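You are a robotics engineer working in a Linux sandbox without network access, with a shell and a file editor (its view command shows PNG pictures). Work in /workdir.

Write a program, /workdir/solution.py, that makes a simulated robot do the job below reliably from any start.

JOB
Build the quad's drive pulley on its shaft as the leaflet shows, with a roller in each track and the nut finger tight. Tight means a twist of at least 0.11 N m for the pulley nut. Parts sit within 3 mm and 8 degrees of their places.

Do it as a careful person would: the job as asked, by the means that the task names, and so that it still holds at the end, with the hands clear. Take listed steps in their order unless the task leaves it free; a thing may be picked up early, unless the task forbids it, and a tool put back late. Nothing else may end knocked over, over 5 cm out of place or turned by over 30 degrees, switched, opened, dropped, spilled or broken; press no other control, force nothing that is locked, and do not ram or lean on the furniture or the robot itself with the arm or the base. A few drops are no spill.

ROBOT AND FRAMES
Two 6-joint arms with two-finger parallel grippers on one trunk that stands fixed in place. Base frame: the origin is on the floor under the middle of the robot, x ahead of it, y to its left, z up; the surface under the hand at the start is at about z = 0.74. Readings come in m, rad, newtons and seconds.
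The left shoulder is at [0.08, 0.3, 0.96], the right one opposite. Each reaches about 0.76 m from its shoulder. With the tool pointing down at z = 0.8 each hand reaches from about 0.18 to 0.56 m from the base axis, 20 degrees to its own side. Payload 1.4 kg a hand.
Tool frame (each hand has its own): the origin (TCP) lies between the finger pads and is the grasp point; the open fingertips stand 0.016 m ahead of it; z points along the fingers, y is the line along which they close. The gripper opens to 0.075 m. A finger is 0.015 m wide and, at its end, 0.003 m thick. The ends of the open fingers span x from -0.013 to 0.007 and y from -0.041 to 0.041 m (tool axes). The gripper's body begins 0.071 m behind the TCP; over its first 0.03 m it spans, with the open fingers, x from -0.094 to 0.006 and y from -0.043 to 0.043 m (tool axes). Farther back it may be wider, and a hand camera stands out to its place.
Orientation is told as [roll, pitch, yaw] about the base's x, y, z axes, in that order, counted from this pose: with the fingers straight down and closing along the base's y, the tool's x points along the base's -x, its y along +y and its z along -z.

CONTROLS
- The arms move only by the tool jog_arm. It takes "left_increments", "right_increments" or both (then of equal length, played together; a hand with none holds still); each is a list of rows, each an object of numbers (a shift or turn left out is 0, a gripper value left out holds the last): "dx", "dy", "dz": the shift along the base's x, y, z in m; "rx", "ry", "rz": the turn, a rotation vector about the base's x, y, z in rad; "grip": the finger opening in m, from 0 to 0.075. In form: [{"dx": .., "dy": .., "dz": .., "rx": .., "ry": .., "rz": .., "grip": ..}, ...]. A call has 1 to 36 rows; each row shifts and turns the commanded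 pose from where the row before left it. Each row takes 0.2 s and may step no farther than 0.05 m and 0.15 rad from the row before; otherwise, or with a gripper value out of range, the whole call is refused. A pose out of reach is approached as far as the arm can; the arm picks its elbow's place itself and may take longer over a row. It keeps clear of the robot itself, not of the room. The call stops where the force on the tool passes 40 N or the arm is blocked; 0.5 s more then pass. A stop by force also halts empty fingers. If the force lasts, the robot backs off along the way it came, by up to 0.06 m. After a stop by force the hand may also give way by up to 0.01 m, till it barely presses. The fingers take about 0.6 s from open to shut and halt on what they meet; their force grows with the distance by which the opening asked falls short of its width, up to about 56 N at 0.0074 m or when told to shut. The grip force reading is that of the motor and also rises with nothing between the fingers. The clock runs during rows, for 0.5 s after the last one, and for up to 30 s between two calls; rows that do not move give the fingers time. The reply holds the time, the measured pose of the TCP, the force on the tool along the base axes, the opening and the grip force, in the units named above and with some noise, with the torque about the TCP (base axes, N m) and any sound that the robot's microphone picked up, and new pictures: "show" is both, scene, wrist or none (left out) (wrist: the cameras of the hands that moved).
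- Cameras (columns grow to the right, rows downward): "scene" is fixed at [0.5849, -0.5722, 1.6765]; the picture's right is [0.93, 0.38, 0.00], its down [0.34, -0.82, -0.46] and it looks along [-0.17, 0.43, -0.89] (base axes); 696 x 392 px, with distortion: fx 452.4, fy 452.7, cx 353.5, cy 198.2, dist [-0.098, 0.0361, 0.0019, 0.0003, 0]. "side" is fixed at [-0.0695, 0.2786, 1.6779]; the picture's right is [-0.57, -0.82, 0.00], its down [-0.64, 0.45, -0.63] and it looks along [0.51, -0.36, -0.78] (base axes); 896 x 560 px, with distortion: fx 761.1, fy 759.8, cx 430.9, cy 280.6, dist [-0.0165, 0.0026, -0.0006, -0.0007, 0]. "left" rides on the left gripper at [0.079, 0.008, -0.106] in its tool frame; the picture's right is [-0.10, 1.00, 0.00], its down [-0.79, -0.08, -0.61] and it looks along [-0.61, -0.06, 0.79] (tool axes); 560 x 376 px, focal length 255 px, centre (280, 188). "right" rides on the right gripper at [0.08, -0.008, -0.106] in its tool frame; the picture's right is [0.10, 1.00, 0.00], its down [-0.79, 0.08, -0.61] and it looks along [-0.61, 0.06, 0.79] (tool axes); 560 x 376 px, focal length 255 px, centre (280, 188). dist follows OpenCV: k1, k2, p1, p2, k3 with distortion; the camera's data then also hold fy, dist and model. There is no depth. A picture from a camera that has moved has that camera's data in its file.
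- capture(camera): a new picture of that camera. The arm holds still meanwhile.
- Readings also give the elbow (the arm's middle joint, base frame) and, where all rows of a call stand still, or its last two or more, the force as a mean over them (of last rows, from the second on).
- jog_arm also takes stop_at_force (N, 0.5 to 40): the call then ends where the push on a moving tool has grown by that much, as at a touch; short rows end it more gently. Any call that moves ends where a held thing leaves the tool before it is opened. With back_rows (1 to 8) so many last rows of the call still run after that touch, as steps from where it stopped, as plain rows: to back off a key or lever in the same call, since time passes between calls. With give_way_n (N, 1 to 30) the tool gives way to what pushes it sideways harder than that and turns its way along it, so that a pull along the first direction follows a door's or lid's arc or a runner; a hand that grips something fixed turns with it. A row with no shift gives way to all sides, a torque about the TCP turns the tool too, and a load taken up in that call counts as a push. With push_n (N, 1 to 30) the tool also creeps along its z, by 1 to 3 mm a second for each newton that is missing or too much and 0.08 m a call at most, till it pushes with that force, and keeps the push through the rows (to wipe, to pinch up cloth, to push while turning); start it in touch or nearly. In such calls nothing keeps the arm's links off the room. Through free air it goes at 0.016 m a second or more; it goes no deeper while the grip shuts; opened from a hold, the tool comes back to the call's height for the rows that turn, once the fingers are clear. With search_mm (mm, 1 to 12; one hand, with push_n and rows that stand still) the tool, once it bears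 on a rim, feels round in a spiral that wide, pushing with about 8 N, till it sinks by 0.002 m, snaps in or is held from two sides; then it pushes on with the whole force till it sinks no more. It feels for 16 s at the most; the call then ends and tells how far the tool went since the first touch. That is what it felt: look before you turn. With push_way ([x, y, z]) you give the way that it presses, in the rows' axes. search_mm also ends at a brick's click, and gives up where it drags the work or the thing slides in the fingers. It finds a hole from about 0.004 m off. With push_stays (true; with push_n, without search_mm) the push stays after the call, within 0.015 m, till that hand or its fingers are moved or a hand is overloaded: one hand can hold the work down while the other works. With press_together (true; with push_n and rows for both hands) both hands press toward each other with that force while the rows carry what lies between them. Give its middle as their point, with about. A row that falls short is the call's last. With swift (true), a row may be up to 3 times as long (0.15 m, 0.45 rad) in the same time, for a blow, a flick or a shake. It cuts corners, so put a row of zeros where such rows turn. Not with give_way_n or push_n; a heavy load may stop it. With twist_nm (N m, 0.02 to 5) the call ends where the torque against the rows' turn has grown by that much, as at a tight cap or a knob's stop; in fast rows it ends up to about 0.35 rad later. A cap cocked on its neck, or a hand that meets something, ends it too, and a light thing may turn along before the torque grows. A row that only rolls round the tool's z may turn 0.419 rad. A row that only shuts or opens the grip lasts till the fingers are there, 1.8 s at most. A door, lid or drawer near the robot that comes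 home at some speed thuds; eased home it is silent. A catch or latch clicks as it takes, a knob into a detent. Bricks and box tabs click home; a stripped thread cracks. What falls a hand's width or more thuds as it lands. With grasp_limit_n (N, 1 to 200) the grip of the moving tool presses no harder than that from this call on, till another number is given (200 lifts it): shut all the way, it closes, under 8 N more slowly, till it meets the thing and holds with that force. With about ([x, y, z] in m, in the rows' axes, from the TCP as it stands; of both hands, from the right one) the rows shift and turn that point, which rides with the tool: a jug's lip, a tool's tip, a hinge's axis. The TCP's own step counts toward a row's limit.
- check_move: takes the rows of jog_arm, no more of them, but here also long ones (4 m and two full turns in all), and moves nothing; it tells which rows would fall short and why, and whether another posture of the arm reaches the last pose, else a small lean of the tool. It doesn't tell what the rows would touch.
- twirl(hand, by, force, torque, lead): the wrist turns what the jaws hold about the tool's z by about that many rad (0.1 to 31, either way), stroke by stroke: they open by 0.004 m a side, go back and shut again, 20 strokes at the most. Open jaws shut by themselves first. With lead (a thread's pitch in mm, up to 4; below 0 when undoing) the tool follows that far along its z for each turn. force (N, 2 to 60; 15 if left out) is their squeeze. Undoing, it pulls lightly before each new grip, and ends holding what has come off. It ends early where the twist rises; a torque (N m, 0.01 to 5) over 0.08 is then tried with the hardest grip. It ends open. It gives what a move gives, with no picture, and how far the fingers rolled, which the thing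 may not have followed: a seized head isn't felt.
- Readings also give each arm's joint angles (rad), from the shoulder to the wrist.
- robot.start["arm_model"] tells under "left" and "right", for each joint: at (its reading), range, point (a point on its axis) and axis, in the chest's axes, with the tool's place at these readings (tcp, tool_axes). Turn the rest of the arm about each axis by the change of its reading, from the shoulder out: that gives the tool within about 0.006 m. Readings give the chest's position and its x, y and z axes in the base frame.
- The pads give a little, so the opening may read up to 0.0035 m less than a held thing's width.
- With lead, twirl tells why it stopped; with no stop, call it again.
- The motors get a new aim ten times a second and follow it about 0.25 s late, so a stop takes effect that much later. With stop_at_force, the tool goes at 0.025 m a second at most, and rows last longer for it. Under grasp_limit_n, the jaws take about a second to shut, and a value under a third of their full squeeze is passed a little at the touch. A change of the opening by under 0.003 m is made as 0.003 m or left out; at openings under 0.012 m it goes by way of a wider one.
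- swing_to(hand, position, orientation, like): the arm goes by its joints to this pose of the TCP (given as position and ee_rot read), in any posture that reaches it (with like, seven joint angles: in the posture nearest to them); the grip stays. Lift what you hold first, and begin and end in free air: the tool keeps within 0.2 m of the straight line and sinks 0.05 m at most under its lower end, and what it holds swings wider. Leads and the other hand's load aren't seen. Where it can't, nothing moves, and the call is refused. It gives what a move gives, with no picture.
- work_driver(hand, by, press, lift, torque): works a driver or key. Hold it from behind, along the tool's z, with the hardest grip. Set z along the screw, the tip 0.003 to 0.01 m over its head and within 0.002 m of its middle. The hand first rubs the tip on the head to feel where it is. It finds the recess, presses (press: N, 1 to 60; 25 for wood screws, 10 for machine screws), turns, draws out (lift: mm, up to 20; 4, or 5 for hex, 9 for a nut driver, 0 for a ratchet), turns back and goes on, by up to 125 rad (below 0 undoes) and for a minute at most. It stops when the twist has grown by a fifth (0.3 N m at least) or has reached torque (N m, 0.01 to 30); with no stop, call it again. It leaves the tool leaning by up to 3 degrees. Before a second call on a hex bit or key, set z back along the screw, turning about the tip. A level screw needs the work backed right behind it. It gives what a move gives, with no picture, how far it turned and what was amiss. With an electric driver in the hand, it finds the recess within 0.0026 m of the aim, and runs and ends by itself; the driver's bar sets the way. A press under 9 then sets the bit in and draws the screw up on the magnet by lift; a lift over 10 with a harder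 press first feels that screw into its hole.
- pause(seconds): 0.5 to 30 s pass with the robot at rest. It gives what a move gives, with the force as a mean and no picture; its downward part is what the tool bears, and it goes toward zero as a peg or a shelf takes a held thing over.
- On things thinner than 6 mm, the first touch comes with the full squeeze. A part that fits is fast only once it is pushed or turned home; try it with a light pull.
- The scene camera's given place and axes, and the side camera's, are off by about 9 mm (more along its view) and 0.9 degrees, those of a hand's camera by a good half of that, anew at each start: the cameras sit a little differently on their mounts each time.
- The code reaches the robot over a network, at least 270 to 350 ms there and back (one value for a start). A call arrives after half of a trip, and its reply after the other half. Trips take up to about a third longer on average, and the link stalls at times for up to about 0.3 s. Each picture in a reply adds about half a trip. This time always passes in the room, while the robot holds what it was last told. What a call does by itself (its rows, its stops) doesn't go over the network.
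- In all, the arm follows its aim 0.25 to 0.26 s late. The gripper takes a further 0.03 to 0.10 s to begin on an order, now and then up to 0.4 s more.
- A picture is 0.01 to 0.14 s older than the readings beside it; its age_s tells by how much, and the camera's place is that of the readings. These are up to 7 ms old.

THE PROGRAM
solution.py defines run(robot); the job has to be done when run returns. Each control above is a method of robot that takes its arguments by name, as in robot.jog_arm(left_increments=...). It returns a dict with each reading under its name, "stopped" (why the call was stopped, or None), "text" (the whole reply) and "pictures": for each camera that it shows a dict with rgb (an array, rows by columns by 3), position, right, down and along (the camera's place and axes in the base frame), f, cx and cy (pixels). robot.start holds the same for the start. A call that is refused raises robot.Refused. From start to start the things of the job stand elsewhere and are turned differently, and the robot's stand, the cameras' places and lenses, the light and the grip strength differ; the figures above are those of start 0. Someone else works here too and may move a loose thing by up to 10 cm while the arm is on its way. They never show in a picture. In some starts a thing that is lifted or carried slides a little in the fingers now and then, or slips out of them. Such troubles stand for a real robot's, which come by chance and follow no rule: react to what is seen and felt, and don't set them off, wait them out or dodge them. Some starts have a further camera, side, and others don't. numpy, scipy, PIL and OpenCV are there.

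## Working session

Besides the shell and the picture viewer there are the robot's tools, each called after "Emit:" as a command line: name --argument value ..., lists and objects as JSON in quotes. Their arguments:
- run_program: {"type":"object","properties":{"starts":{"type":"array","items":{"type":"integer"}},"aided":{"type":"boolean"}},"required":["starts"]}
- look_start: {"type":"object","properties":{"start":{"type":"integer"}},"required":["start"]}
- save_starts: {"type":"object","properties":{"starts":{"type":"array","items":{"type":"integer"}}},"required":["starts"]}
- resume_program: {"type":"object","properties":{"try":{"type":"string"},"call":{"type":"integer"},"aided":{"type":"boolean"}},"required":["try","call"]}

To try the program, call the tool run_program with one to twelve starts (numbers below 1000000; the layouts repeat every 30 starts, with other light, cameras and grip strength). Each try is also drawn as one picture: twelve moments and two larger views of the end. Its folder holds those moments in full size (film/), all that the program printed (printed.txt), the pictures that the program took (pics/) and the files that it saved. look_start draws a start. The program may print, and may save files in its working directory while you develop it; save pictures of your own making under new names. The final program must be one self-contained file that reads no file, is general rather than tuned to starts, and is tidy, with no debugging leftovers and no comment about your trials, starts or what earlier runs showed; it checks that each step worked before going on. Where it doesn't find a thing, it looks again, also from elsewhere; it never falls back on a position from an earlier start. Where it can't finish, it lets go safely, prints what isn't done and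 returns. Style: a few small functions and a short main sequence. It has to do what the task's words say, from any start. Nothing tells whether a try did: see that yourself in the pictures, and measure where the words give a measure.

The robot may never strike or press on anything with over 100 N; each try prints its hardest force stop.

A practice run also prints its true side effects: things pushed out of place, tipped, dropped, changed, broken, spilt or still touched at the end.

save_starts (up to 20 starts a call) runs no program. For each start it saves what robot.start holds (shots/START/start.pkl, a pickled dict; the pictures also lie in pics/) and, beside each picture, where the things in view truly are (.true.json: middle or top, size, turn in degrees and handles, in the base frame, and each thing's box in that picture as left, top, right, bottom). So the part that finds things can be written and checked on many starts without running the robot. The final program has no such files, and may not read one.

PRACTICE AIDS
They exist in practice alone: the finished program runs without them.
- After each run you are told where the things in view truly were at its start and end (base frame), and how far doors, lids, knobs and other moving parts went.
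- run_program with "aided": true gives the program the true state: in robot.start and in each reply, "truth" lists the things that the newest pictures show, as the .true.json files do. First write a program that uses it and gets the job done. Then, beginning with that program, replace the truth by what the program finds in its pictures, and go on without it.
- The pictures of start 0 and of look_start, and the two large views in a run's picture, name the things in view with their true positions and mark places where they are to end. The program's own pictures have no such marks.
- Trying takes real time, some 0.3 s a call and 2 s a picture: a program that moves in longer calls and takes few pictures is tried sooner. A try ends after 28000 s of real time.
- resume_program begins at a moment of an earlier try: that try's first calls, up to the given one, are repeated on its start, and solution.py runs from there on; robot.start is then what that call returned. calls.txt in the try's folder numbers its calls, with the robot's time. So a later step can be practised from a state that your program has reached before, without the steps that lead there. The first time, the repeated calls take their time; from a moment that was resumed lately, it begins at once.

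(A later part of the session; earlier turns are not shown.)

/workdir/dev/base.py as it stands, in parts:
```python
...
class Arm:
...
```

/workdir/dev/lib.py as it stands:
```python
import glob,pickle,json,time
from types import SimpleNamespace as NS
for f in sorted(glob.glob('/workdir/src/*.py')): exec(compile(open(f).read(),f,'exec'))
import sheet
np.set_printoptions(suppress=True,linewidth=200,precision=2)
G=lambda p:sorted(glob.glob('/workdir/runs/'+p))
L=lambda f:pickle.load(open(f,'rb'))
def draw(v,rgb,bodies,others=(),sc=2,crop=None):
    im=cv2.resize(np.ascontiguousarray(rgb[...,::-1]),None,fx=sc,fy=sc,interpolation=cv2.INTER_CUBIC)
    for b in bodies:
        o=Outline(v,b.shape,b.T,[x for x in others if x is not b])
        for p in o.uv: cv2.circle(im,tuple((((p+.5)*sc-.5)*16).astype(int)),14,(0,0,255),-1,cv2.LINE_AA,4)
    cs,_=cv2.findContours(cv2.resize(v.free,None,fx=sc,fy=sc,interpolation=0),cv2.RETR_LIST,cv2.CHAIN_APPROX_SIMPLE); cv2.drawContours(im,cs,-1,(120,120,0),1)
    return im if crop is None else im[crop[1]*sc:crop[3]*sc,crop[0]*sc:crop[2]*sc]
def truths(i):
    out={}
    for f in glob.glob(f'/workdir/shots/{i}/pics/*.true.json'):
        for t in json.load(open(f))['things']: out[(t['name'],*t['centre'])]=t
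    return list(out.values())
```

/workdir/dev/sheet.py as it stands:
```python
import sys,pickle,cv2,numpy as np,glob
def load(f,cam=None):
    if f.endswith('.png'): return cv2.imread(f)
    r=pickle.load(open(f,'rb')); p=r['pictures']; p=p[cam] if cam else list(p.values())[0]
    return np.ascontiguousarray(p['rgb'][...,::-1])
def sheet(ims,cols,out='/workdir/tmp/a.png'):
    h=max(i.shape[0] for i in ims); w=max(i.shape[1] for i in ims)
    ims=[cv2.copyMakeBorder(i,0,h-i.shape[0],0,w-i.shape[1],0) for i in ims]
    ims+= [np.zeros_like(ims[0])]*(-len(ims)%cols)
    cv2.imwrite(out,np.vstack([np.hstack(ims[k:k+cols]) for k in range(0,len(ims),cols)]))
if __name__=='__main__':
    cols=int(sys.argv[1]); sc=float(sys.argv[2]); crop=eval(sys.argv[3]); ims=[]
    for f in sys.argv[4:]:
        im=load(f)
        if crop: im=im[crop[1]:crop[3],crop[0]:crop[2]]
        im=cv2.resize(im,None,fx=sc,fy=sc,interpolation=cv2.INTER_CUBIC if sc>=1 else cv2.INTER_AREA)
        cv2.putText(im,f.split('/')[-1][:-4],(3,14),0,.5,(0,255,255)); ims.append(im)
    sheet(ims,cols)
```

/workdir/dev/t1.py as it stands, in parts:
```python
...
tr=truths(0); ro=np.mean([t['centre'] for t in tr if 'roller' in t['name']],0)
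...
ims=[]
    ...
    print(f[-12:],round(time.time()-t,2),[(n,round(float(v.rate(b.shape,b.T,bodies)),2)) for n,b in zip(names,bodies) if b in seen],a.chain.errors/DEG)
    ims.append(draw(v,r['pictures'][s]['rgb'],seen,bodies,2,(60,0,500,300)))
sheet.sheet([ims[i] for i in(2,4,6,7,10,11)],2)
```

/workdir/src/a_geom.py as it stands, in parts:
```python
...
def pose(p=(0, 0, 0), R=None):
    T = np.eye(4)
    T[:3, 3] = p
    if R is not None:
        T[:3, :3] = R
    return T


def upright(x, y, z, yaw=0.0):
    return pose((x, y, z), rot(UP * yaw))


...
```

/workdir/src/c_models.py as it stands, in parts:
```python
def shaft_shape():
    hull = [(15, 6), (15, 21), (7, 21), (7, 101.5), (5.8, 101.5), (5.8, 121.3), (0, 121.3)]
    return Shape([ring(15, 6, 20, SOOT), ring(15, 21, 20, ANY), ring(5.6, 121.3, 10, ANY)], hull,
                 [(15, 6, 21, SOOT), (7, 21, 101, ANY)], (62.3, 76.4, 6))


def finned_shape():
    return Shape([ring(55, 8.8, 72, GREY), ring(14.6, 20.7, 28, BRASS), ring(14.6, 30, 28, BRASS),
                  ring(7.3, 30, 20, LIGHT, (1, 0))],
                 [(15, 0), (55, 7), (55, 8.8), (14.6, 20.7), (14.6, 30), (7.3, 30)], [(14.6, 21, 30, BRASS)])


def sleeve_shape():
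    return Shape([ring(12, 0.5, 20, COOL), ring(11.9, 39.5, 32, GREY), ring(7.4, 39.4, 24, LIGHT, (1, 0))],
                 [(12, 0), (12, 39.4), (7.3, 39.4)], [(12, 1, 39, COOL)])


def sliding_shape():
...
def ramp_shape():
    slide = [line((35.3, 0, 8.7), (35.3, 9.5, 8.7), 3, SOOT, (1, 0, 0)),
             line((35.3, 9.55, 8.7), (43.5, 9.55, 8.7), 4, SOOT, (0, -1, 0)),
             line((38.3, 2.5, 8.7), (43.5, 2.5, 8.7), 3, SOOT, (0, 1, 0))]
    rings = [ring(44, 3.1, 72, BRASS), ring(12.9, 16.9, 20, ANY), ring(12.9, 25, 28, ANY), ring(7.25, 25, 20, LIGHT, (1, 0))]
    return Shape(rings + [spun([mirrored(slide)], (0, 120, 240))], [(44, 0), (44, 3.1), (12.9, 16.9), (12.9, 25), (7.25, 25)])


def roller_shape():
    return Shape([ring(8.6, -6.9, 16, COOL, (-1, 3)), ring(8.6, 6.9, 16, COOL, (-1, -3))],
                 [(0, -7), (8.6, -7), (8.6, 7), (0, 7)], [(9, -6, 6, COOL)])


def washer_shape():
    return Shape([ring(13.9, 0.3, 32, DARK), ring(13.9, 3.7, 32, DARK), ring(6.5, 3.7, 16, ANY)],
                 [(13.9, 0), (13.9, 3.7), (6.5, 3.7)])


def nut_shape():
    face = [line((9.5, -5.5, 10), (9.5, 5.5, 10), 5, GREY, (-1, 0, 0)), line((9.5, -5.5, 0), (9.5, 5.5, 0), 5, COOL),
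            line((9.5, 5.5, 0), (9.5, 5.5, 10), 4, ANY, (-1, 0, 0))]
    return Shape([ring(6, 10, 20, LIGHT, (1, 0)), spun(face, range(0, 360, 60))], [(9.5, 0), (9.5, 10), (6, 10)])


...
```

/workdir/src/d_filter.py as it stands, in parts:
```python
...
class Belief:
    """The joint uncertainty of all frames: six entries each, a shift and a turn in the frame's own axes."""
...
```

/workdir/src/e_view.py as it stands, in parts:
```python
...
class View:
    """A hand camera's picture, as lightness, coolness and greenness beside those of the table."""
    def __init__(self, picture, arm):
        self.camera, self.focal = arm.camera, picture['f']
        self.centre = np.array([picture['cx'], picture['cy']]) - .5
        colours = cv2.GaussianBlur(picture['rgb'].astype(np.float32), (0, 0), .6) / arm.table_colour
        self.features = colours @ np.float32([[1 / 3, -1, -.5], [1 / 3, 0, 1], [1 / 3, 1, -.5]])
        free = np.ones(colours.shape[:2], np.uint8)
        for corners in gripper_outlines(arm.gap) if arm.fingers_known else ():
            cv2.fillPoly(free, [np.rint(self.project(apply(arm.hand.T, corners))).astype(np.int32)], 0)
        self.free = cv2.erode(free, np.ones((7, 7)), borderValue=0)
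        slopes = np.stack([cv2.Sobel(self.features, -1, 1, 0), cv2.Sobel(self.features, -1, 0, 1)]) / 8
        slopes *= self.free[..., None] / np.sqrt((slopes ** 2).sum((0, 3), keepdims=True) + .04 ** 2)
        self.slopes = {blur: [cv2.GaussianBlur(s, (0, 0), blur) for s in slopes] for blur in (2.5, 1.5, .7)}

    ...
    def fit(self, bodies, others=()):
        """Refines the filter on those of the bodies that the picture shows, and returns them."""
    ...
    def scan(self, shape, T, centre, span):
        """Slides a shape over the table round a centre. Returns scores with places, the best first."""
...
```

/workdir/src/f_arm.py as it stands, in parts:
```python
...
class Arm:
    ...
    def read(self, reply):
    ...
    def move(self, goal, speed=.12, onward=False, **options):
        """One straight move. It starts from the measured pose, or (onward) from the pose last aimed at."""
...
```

View /workdir/tmp/a.png

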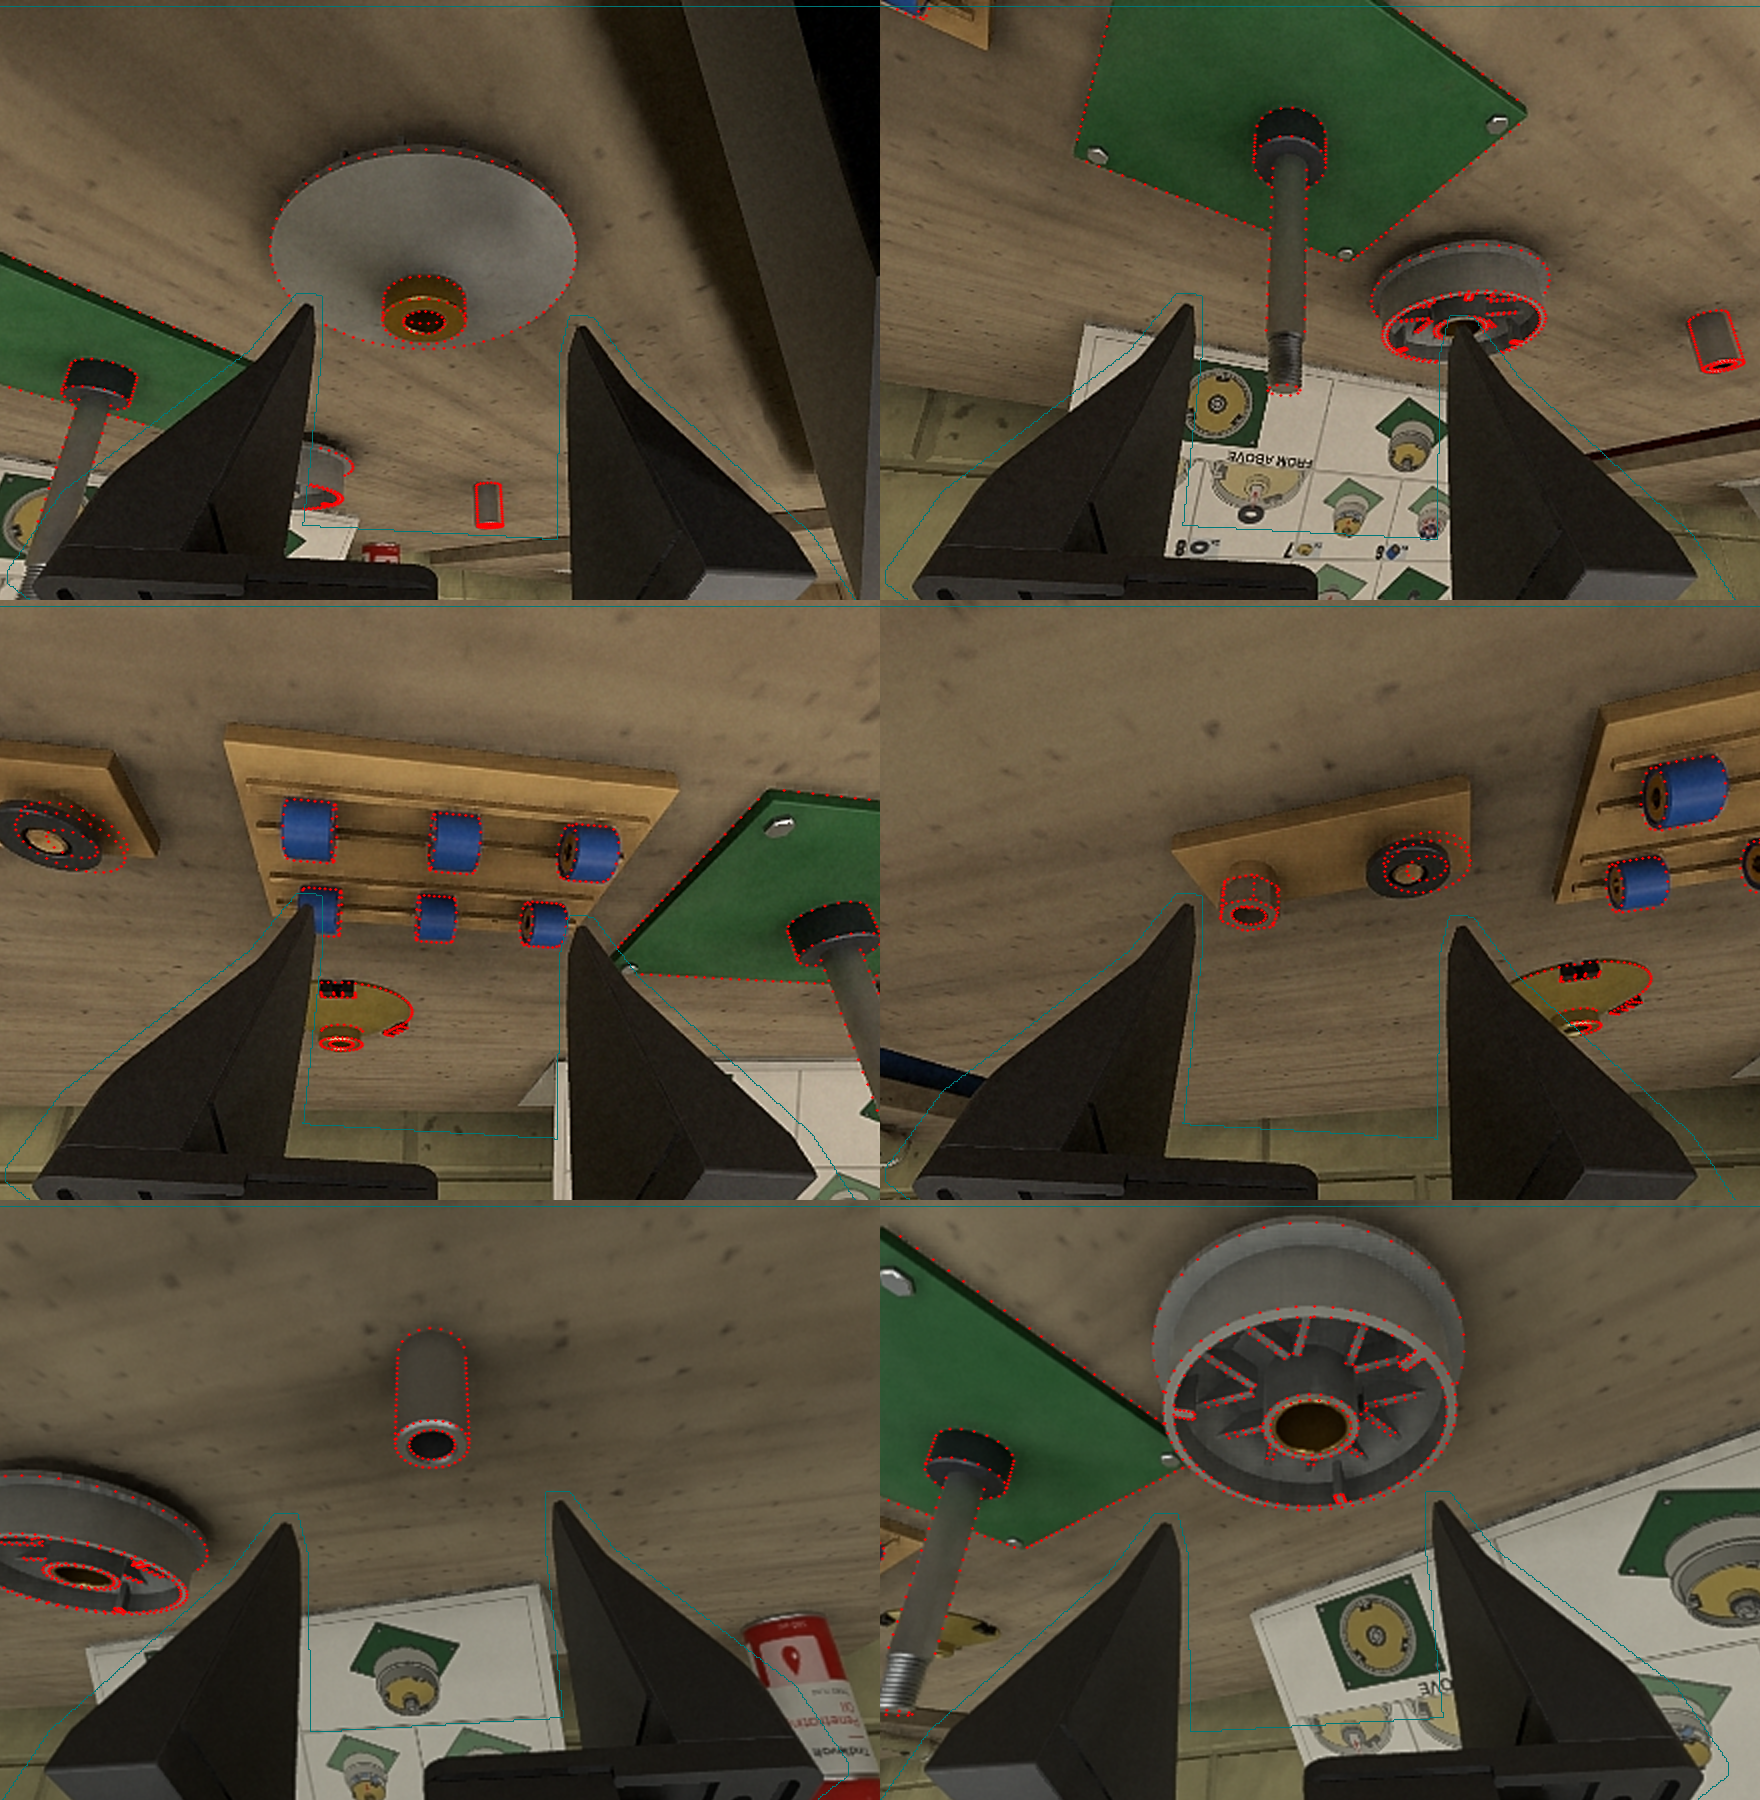

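```bash
cd /workdir/dev && cat >> t1.py <<'E'
print([(n,b.place) for n,b in zip(names,bodies)])
for f in G('005*/00[5-9]*.pkl'): print([(t['name'],t['centre'],t['tilt']) for t in L(f)['truth'] if 'washer' in t['name']])
r=L(G('005*/006*')[0]); sheet.sheet([ims[5],ims[3]],2)
E
sed -i 's/(60,0,500,300)/(0,0,440,300)/' t1.py; python t1.py | tail -6
```

```text
[('shaft', array([ 0.45, -0.1 ,  0.74])), ('d sheave', array([ 0.26, -0.06,  0.74])), ('y sleeve', array([0.43, 0.25, 0.74])), ('g sheave', array([0.5 , 0.05, 0.74])), ('r weight', array([ 0.41, -0.23,  0.76])), ('r weight', array([ 0.41, -0.27,  0.76])), ('r weight', array([ 0.41, -0.32,  0.76])), ('r weight', array([ 0.45, -0.23,  0.76])), ('r weight', array([ 0.45, -0.28,  0.76])), ('r weight', array([ 0.45, -0.32,  0.76])), ('mp plate', array([ 0.59, -0.32,  0.74])), ('y washer', array([ 0.42, -0.39,  0.76])), ('lley nut', array([ 0.42, -0.45,  0.76]))]
[('pulley washer', [0.418, -0.397, 0.758], 0)]
[('pulley washer', [0.418, -0.397, 0.758], 0)]
[('pulley washer', [0.418, -0.397, 0.758], 0)]
[('pulley washer', [0.418, -0.397, 0.758], 0)]
[('pulley washer', [0.418, -0.397, 0.758], 0)]
```

View /workdir/tmp/a.png

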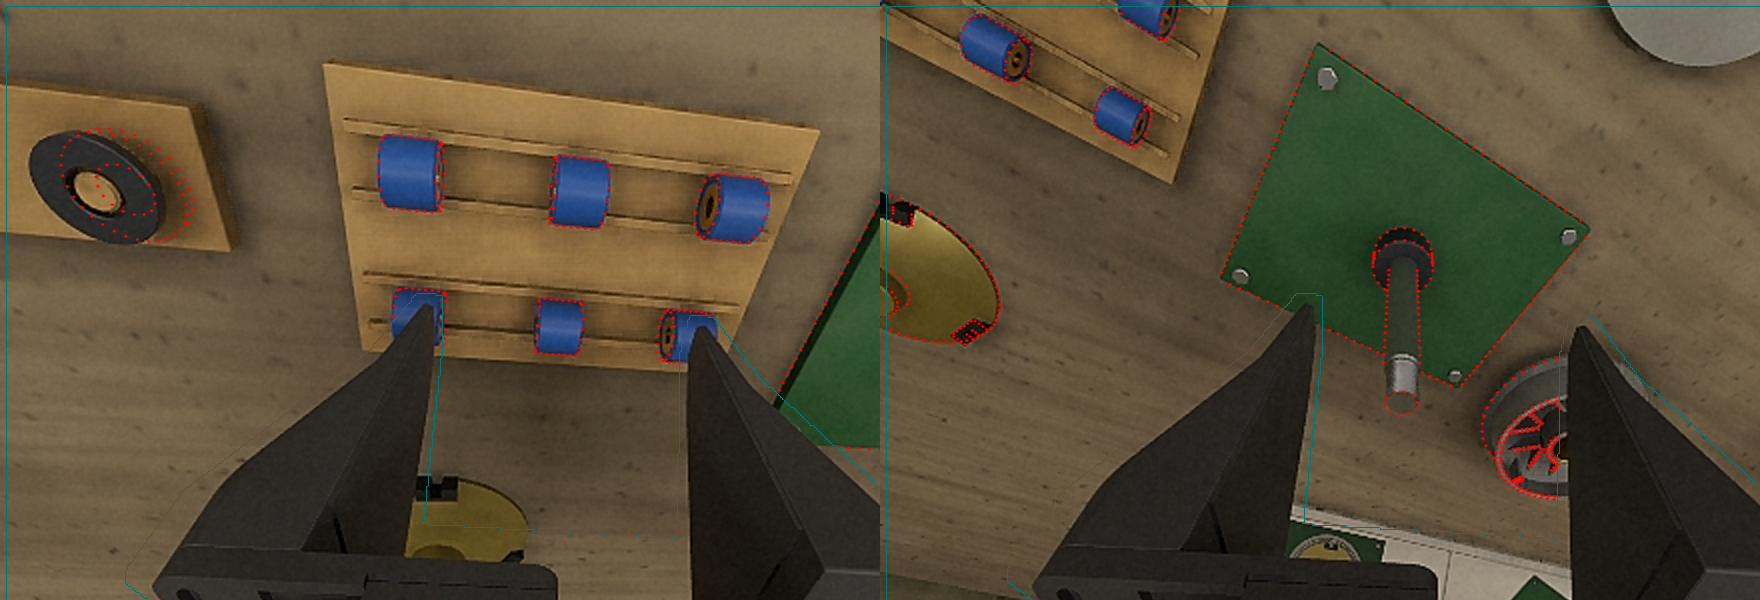

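```bash
cd /workdir/src && python - <<'E'
s=open('e_view.py').read()
s=s.replace("""        slopes *= self.free[..., None] / np.sqrt((slopes ** 2).sum((0, 3), keepdims=True) + .04 ** 2)
""","""        steep = np.sqrt((slopes ** 2).sum((0, 3))) + 1e-6
        sharp = np.clip(2 * (steep / cv2.GaussianBlur(steep, (0, 0), 3) - 1), 0, 1)
        slopes *= (self.free * sharp / np.hypot(steep, .04))[..., None]
""")
open('e_view.py','w').write(s)
E
cd ../dev && python t1.py | head -14 | cut -c1-250; cat > t2.py <<'E'
from lib import *
S={'shaft':shaft_shape(),'finned sheave':finned_shape(),'pulley sleeve':sleeve_shape(),'sliding sheave':sliding_shape(),'ramp plate':ramp_shape(),'pulley washer':washer_shape(),'pulley nut':nut_shape(),'roller weight':roller_shape()}
import sys
for i in range(0,40,4):
  st=L(f'../shots/{i}/start.pkl'); B=Belief(); tr=truths(i); ro=np.mean([t['centre'] for t in tr if 'roller' in t['name']],0); tr.append(dict(name='shaft',centre=[ro[0]+.021,ro[1]+.175,.74]))
  for s in('left','right'):
    a=Arm(NS(start=st),B,s); v=View(st['pictures'][s],a); v.fit([a.fingers]); a.fingers_known=True; v=View(st['pictures'][s],a); out=[]; t=time.time()
    for n,sh in S.items():
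        T=pose((0,0,.757),rot([np.pi/2,0,0])) if 'roller' in n else upright(0,0,.756 if n[-3:] in('nut','her') else .74)
        h=v.scan(sh,T,(.5,0),.54); d=[min([norm(p[:2]-t['centre'][:2]) for t in tr if t['name']==n]+[9]) for sc,p in h]
        good=max([sc for (sc,p),x in zip(h,d) if x<.04]+[0]); bad=max([sc for (sc,p),x in zip(h,d) if x>.07]+[0]); out.append(f'{n[-9:]} {good:.2f}/{bad:.2f}')
    print(i,s[0],' '.join(out),round(time.time()-t,1))
E
python t2.py
```

```text
left 1 0.7964083315129813 [  79.47   12.14 -112.08]
right 1 0.7120089451151614 [  80.38   -9.48 -111.13]
/001_fin.pkl 0.17 [('shaft', 0.41), ('d sheave', 0.67)] [-0.65 -0.56  1.65 -1.68 -2.02  1.48]
/002_fin.pkl 0.15 [('shaft', 0.4), ('d sheave', 0.76)] [-0.53 -0.44  1.66 -2.03 -1.99  1.86]
/003_fin.pkl 0.2 [('shaft', 0.4), ('d sheave', 0.51), ('g sheave', 0.23)] [-0.51 -0.37  1.43 -1.86 -2.09  1.59]
04_shaft.pkl 0.28 [('shaft', 0.49), ('g sheave', 0.33), ('r weight', 0.62), ('r weight', 0.59), ('r weight', 0.63), ('mp plate', 0.28)] [-0.8  -0.82  1.72 -1.63 -2.37  1.45]
05_shaft.pkl 0.19 [('shaft', 0.46), ('g sheave', 0.32), ('r weight', 0.45)] [-0.84 -0.77  1.49 -1.49 -2.45  1.38]
006_roll.pkl 0.28 [('shaft', 0.37), ('r weight', 0.69), ('r weight', 0.72), ('r weight', 0.66), ('r weight', 0.51), ('r weight', 0.75), ('r weight', 0.6), ('y washer', 0.39)] [-1.06 -0.75  1.42 -1.55 -2.62  1.37]
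007_roll.pkl 0.32 [('shaft', 0.33), ('r weight', 0.51), ('r weight', 0.62), ('r weight', 0.63), ('r weight', 0.44), ('r weight', 0.61), ('r weight', 0.56), ('mp plate', 0.24), ('y washer', 0.38)] [-1.03 -0.74  1.36 -1.48 -2.67  1.34]
/008_nut.pkl 0.27 [('r weight', 0.38), ('r weight', 0.54), ('r weight', 0.43), ('r weight', 0.43), ('mp plate', 0.24), ('y washer', 0.49), ('lley nut', 0.32)] [-1.12 -0.69  1.26 -1.52 -2.72  1.36]
009_ramp.pkl 0.08 [] [-1.12 -0.69  1.26 -1.52 -2.72  1.36]
0_sleeve.pkl 0.17 [('y sleeve', 0.47), ('g sheave', 0.44)] [-0.7  -1.31  1.72 -2.8  -1.45  0.5 ]
1_sleeve.pkl 0.15 [('y sleeve', 0.41), ('g sheave', 0.34)] [-0.63 -1.17  1.25 -2.67 -1.32  0.53]
012_slid.pkl 0.27 [('shaft', 0.4), ('g sheave', 0.54), ('r weight', 0.49), ('r weight', 0.48), ('r weight', 0.42), ('r weight', 0.33)] [-0.52 -0.88  0.97 -2.3  -1.33  0.39]
0 l shaft 0.13/0.03 ed sheave 0.11/0.17 ey sleeve 0.13/0.09 ng sheave 0.05/0.04 amp plate 0.00/0.07 ey washer 0.00/0.36 ulley nut 0.00/0.14 er weight 0.00/0.11 4.0
0 r shaft 0.10/0.04 ed sheave 0.31/0.18 ey sleeve 0.00/0.13 ng sheave 0.02/0.05 amp plate 0.13/0.07 ey washer 0.30/0.32 ulley nut 0.10/0.20 er weight 0.51/0.15 4.3
4 l shaft 0.22/0.08 ed sheave 0.45/0.18 ey sleeve 0.00/0.11 ng sheave 0.10/0.06 amp plate 0.08/0.07 ey washer 0.34/0.30 ulley nut 0.07/0.18 er weight 0.38/0.21 4.7
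4 r shaft 0.04/0.05 ed sheave 0.00/0.08 ey sleeve 0.00/0.11 ng sheave 0.02/0.05 amp plate 0.07/0.07 ey washer 0.33/0.33 ulley nut 0.02/0.18 er weight 0.35/0.09 3.7
8 l shaft 0.17/0.04 ed sheave 0.40/0.08 ey sleeve 0.12/0.11 ng sheave 0.00/0.07 amp plate 0.12/0.08 ey washer 0.00/0.32 ulley nut 0.00/0.17 er weight 0.31/0.19 4.1
8 r shaft 0.12/0.03 ed sheave 0.24/0.10 ey sleeve 0.00/0.09 ng sheave 0.03/0.04 amp plate 0.00/0.05 ey washer 0.00/0.33 ulley nut 0.08/0.14 er weight 0.31/0.16 3.3
12 l shaft 0.18/0.05 ed sheave 0.21/0.15 ey sleeve 0.14/0.10 ng sheave 0.15/0.05 amp plate 0.04/0.07 ey washer 0.05/0.29 ulley nut 0.03/0.18 er weight 0.39/0.17 4.7
12 r shaft 0.17/0.06 ed sheave 0.00/0.10 ey sleeve 0.00/0.10 ng sheave 0.00/0.05 amp plate 0.12/0.07 ey washer 0.13/0.30 ulley nut 0.02/0.16 er weight 0.36/0.13 3.7
16 l shaft 0.05/0.05 ed sheave 0.33/0.08 ey sleeve 0.01/0.11 ng sheave 0.03/0.04 amp plate 0.02/0.10 ey washer 0.14/0.33 ulley nut 0.03/0.14 er weight 0.34/0.35 4.9
16 r shaft 0.21/0.04 ed sheave 0.00/0.09 ey sleeve 0.00/0.11 ng sheave 0.02/0.04 amp plate 0.00/0.06 ey washer 0.00/0.32 ulley nut 0.09/0.17 er weight 0.37/0.14 3.7
20 l shaft 0.17/0.05 ed sheave 0.42/0.19 ey sleeve 0.09/0.11 ng sheave 0.15/0.07 amp plate 0.19/0.07 ey washer 0.28/0.33 ulley nut 0.09/0.17 er weight 0.39/0.20 4.8
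20 r shaft 0.22/0.05 ed sheave 0.00/0.09 ey sleeve 0.01/0.14 ng sheave 0.00/0.05 amp plate 0.14/0.08 ey washer 0.00/0.35 ulley nut 0.00/0.19 er weight 0.37/0.10 3.9
24 l shaft 0.21/0.06 ed sheave 0.23/0.17 ey sleeve 0.12/0.10 ng sheave 0.10/0.04 amp plate 0.00/0.07 ey washer 0.31/0.33 ulley nut 0.09/0.17 er weight 0.36/0.20 4.9
24 r shaft 0.03/0.04 ed sheave 0.00/0.10 ey sleeve 0.01/0.11 ng sheave 0.00/0.04 amp plate 0.01/0.07 ey washer 0.31/0.24 ulley nut 0.09/0.18 er weight 0.35/0.12 3.9
28 l shaft 0.17/0.05 ed sheave 0.34/0.12 ey sleeve 0.00/0.10 ng sheave 0.05/0.04 amp plate 0.14/0.06 ey washer 0.10/0.32 ulley nut 0.07/0.18 er weight 0.38/0.12 4.9
28 r shaft 0.26/0.06 ed sheave 0.00/0.10 ey sleeve 0.00/0.11 ng sheave 0.03/0.04 amp plate 0.11/0.07 ey washer 0.32/0.36 ulley nut 0.03/0.19 er weight 0.37/0.11 3.6
32 l shaft 0.30/0.08 ed sheave 0.10/0.08 ey sleeve 0.10/0.10 ng sheave 0.03/0.03 amp plate 0.17/0.05 ey washer 0.30/0.36 ulley nut 0.10/0.17 er weight 0.35/0.21 4.9
32 r shaft 0.16/0.05 ed sheave 0.00/0.09 ey sleeve 0.00/0.11 ng sheave 0.02/0.04 amp plate 0.03/0.07 ey washer 0.18/0.33 ulley nut 0.00/0.16 er weight 0.33/0.13 3.6
36 l shaft 0.15/0.04 ed sheave 0.43/0.14 ey sleeve 0.10/0.11 ng sheave 0.03/0.06 amp plate 0.07/0.07 ey washer 0.00/0.37 ulley nut 0.00/0.15 er weight 0.29/0.14 4.0
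36 r shaft 0.21/0.04 ed sheave 0.00/0.09 ey sleeve 0.05/0.10 ng sheave 0.00/0.04 amp plate 0.15/0.07 ey washer 0.34/0.33 ulley nut 0.10/0.16 er weight 0.34/0.10 3.7
```

```bash
cd /workdir/dev && cat > ex5.py <<'E'
import pickle
def run(robot):
    B=Belief(); reps=[robot.start]
    for side,sg in(('right',-1),('left',1)):
        a=Arm(robot,B,side)
        for x,y,z,h,t in((.31,.18,1.0,25,0),(.41,.2,.98,0,10),(.46,.15,.96,25,24),(.46,.24,.96,0,36)):
            reps.append(a.move(pose((x,sg*y,z),aim(-sg*h*DEG,t*DEG)),speed=.2,rest=1,show='wrist'))
        a.move(pose((.3,sg*.32,1.0),aim(0,10*DEG)),speed=.2)
    pickle.dump(reps,open('survey.pkl','wb'))
E
cat ../src/*.py ex5.py > ../solution.py
```

```text
(no output)
```

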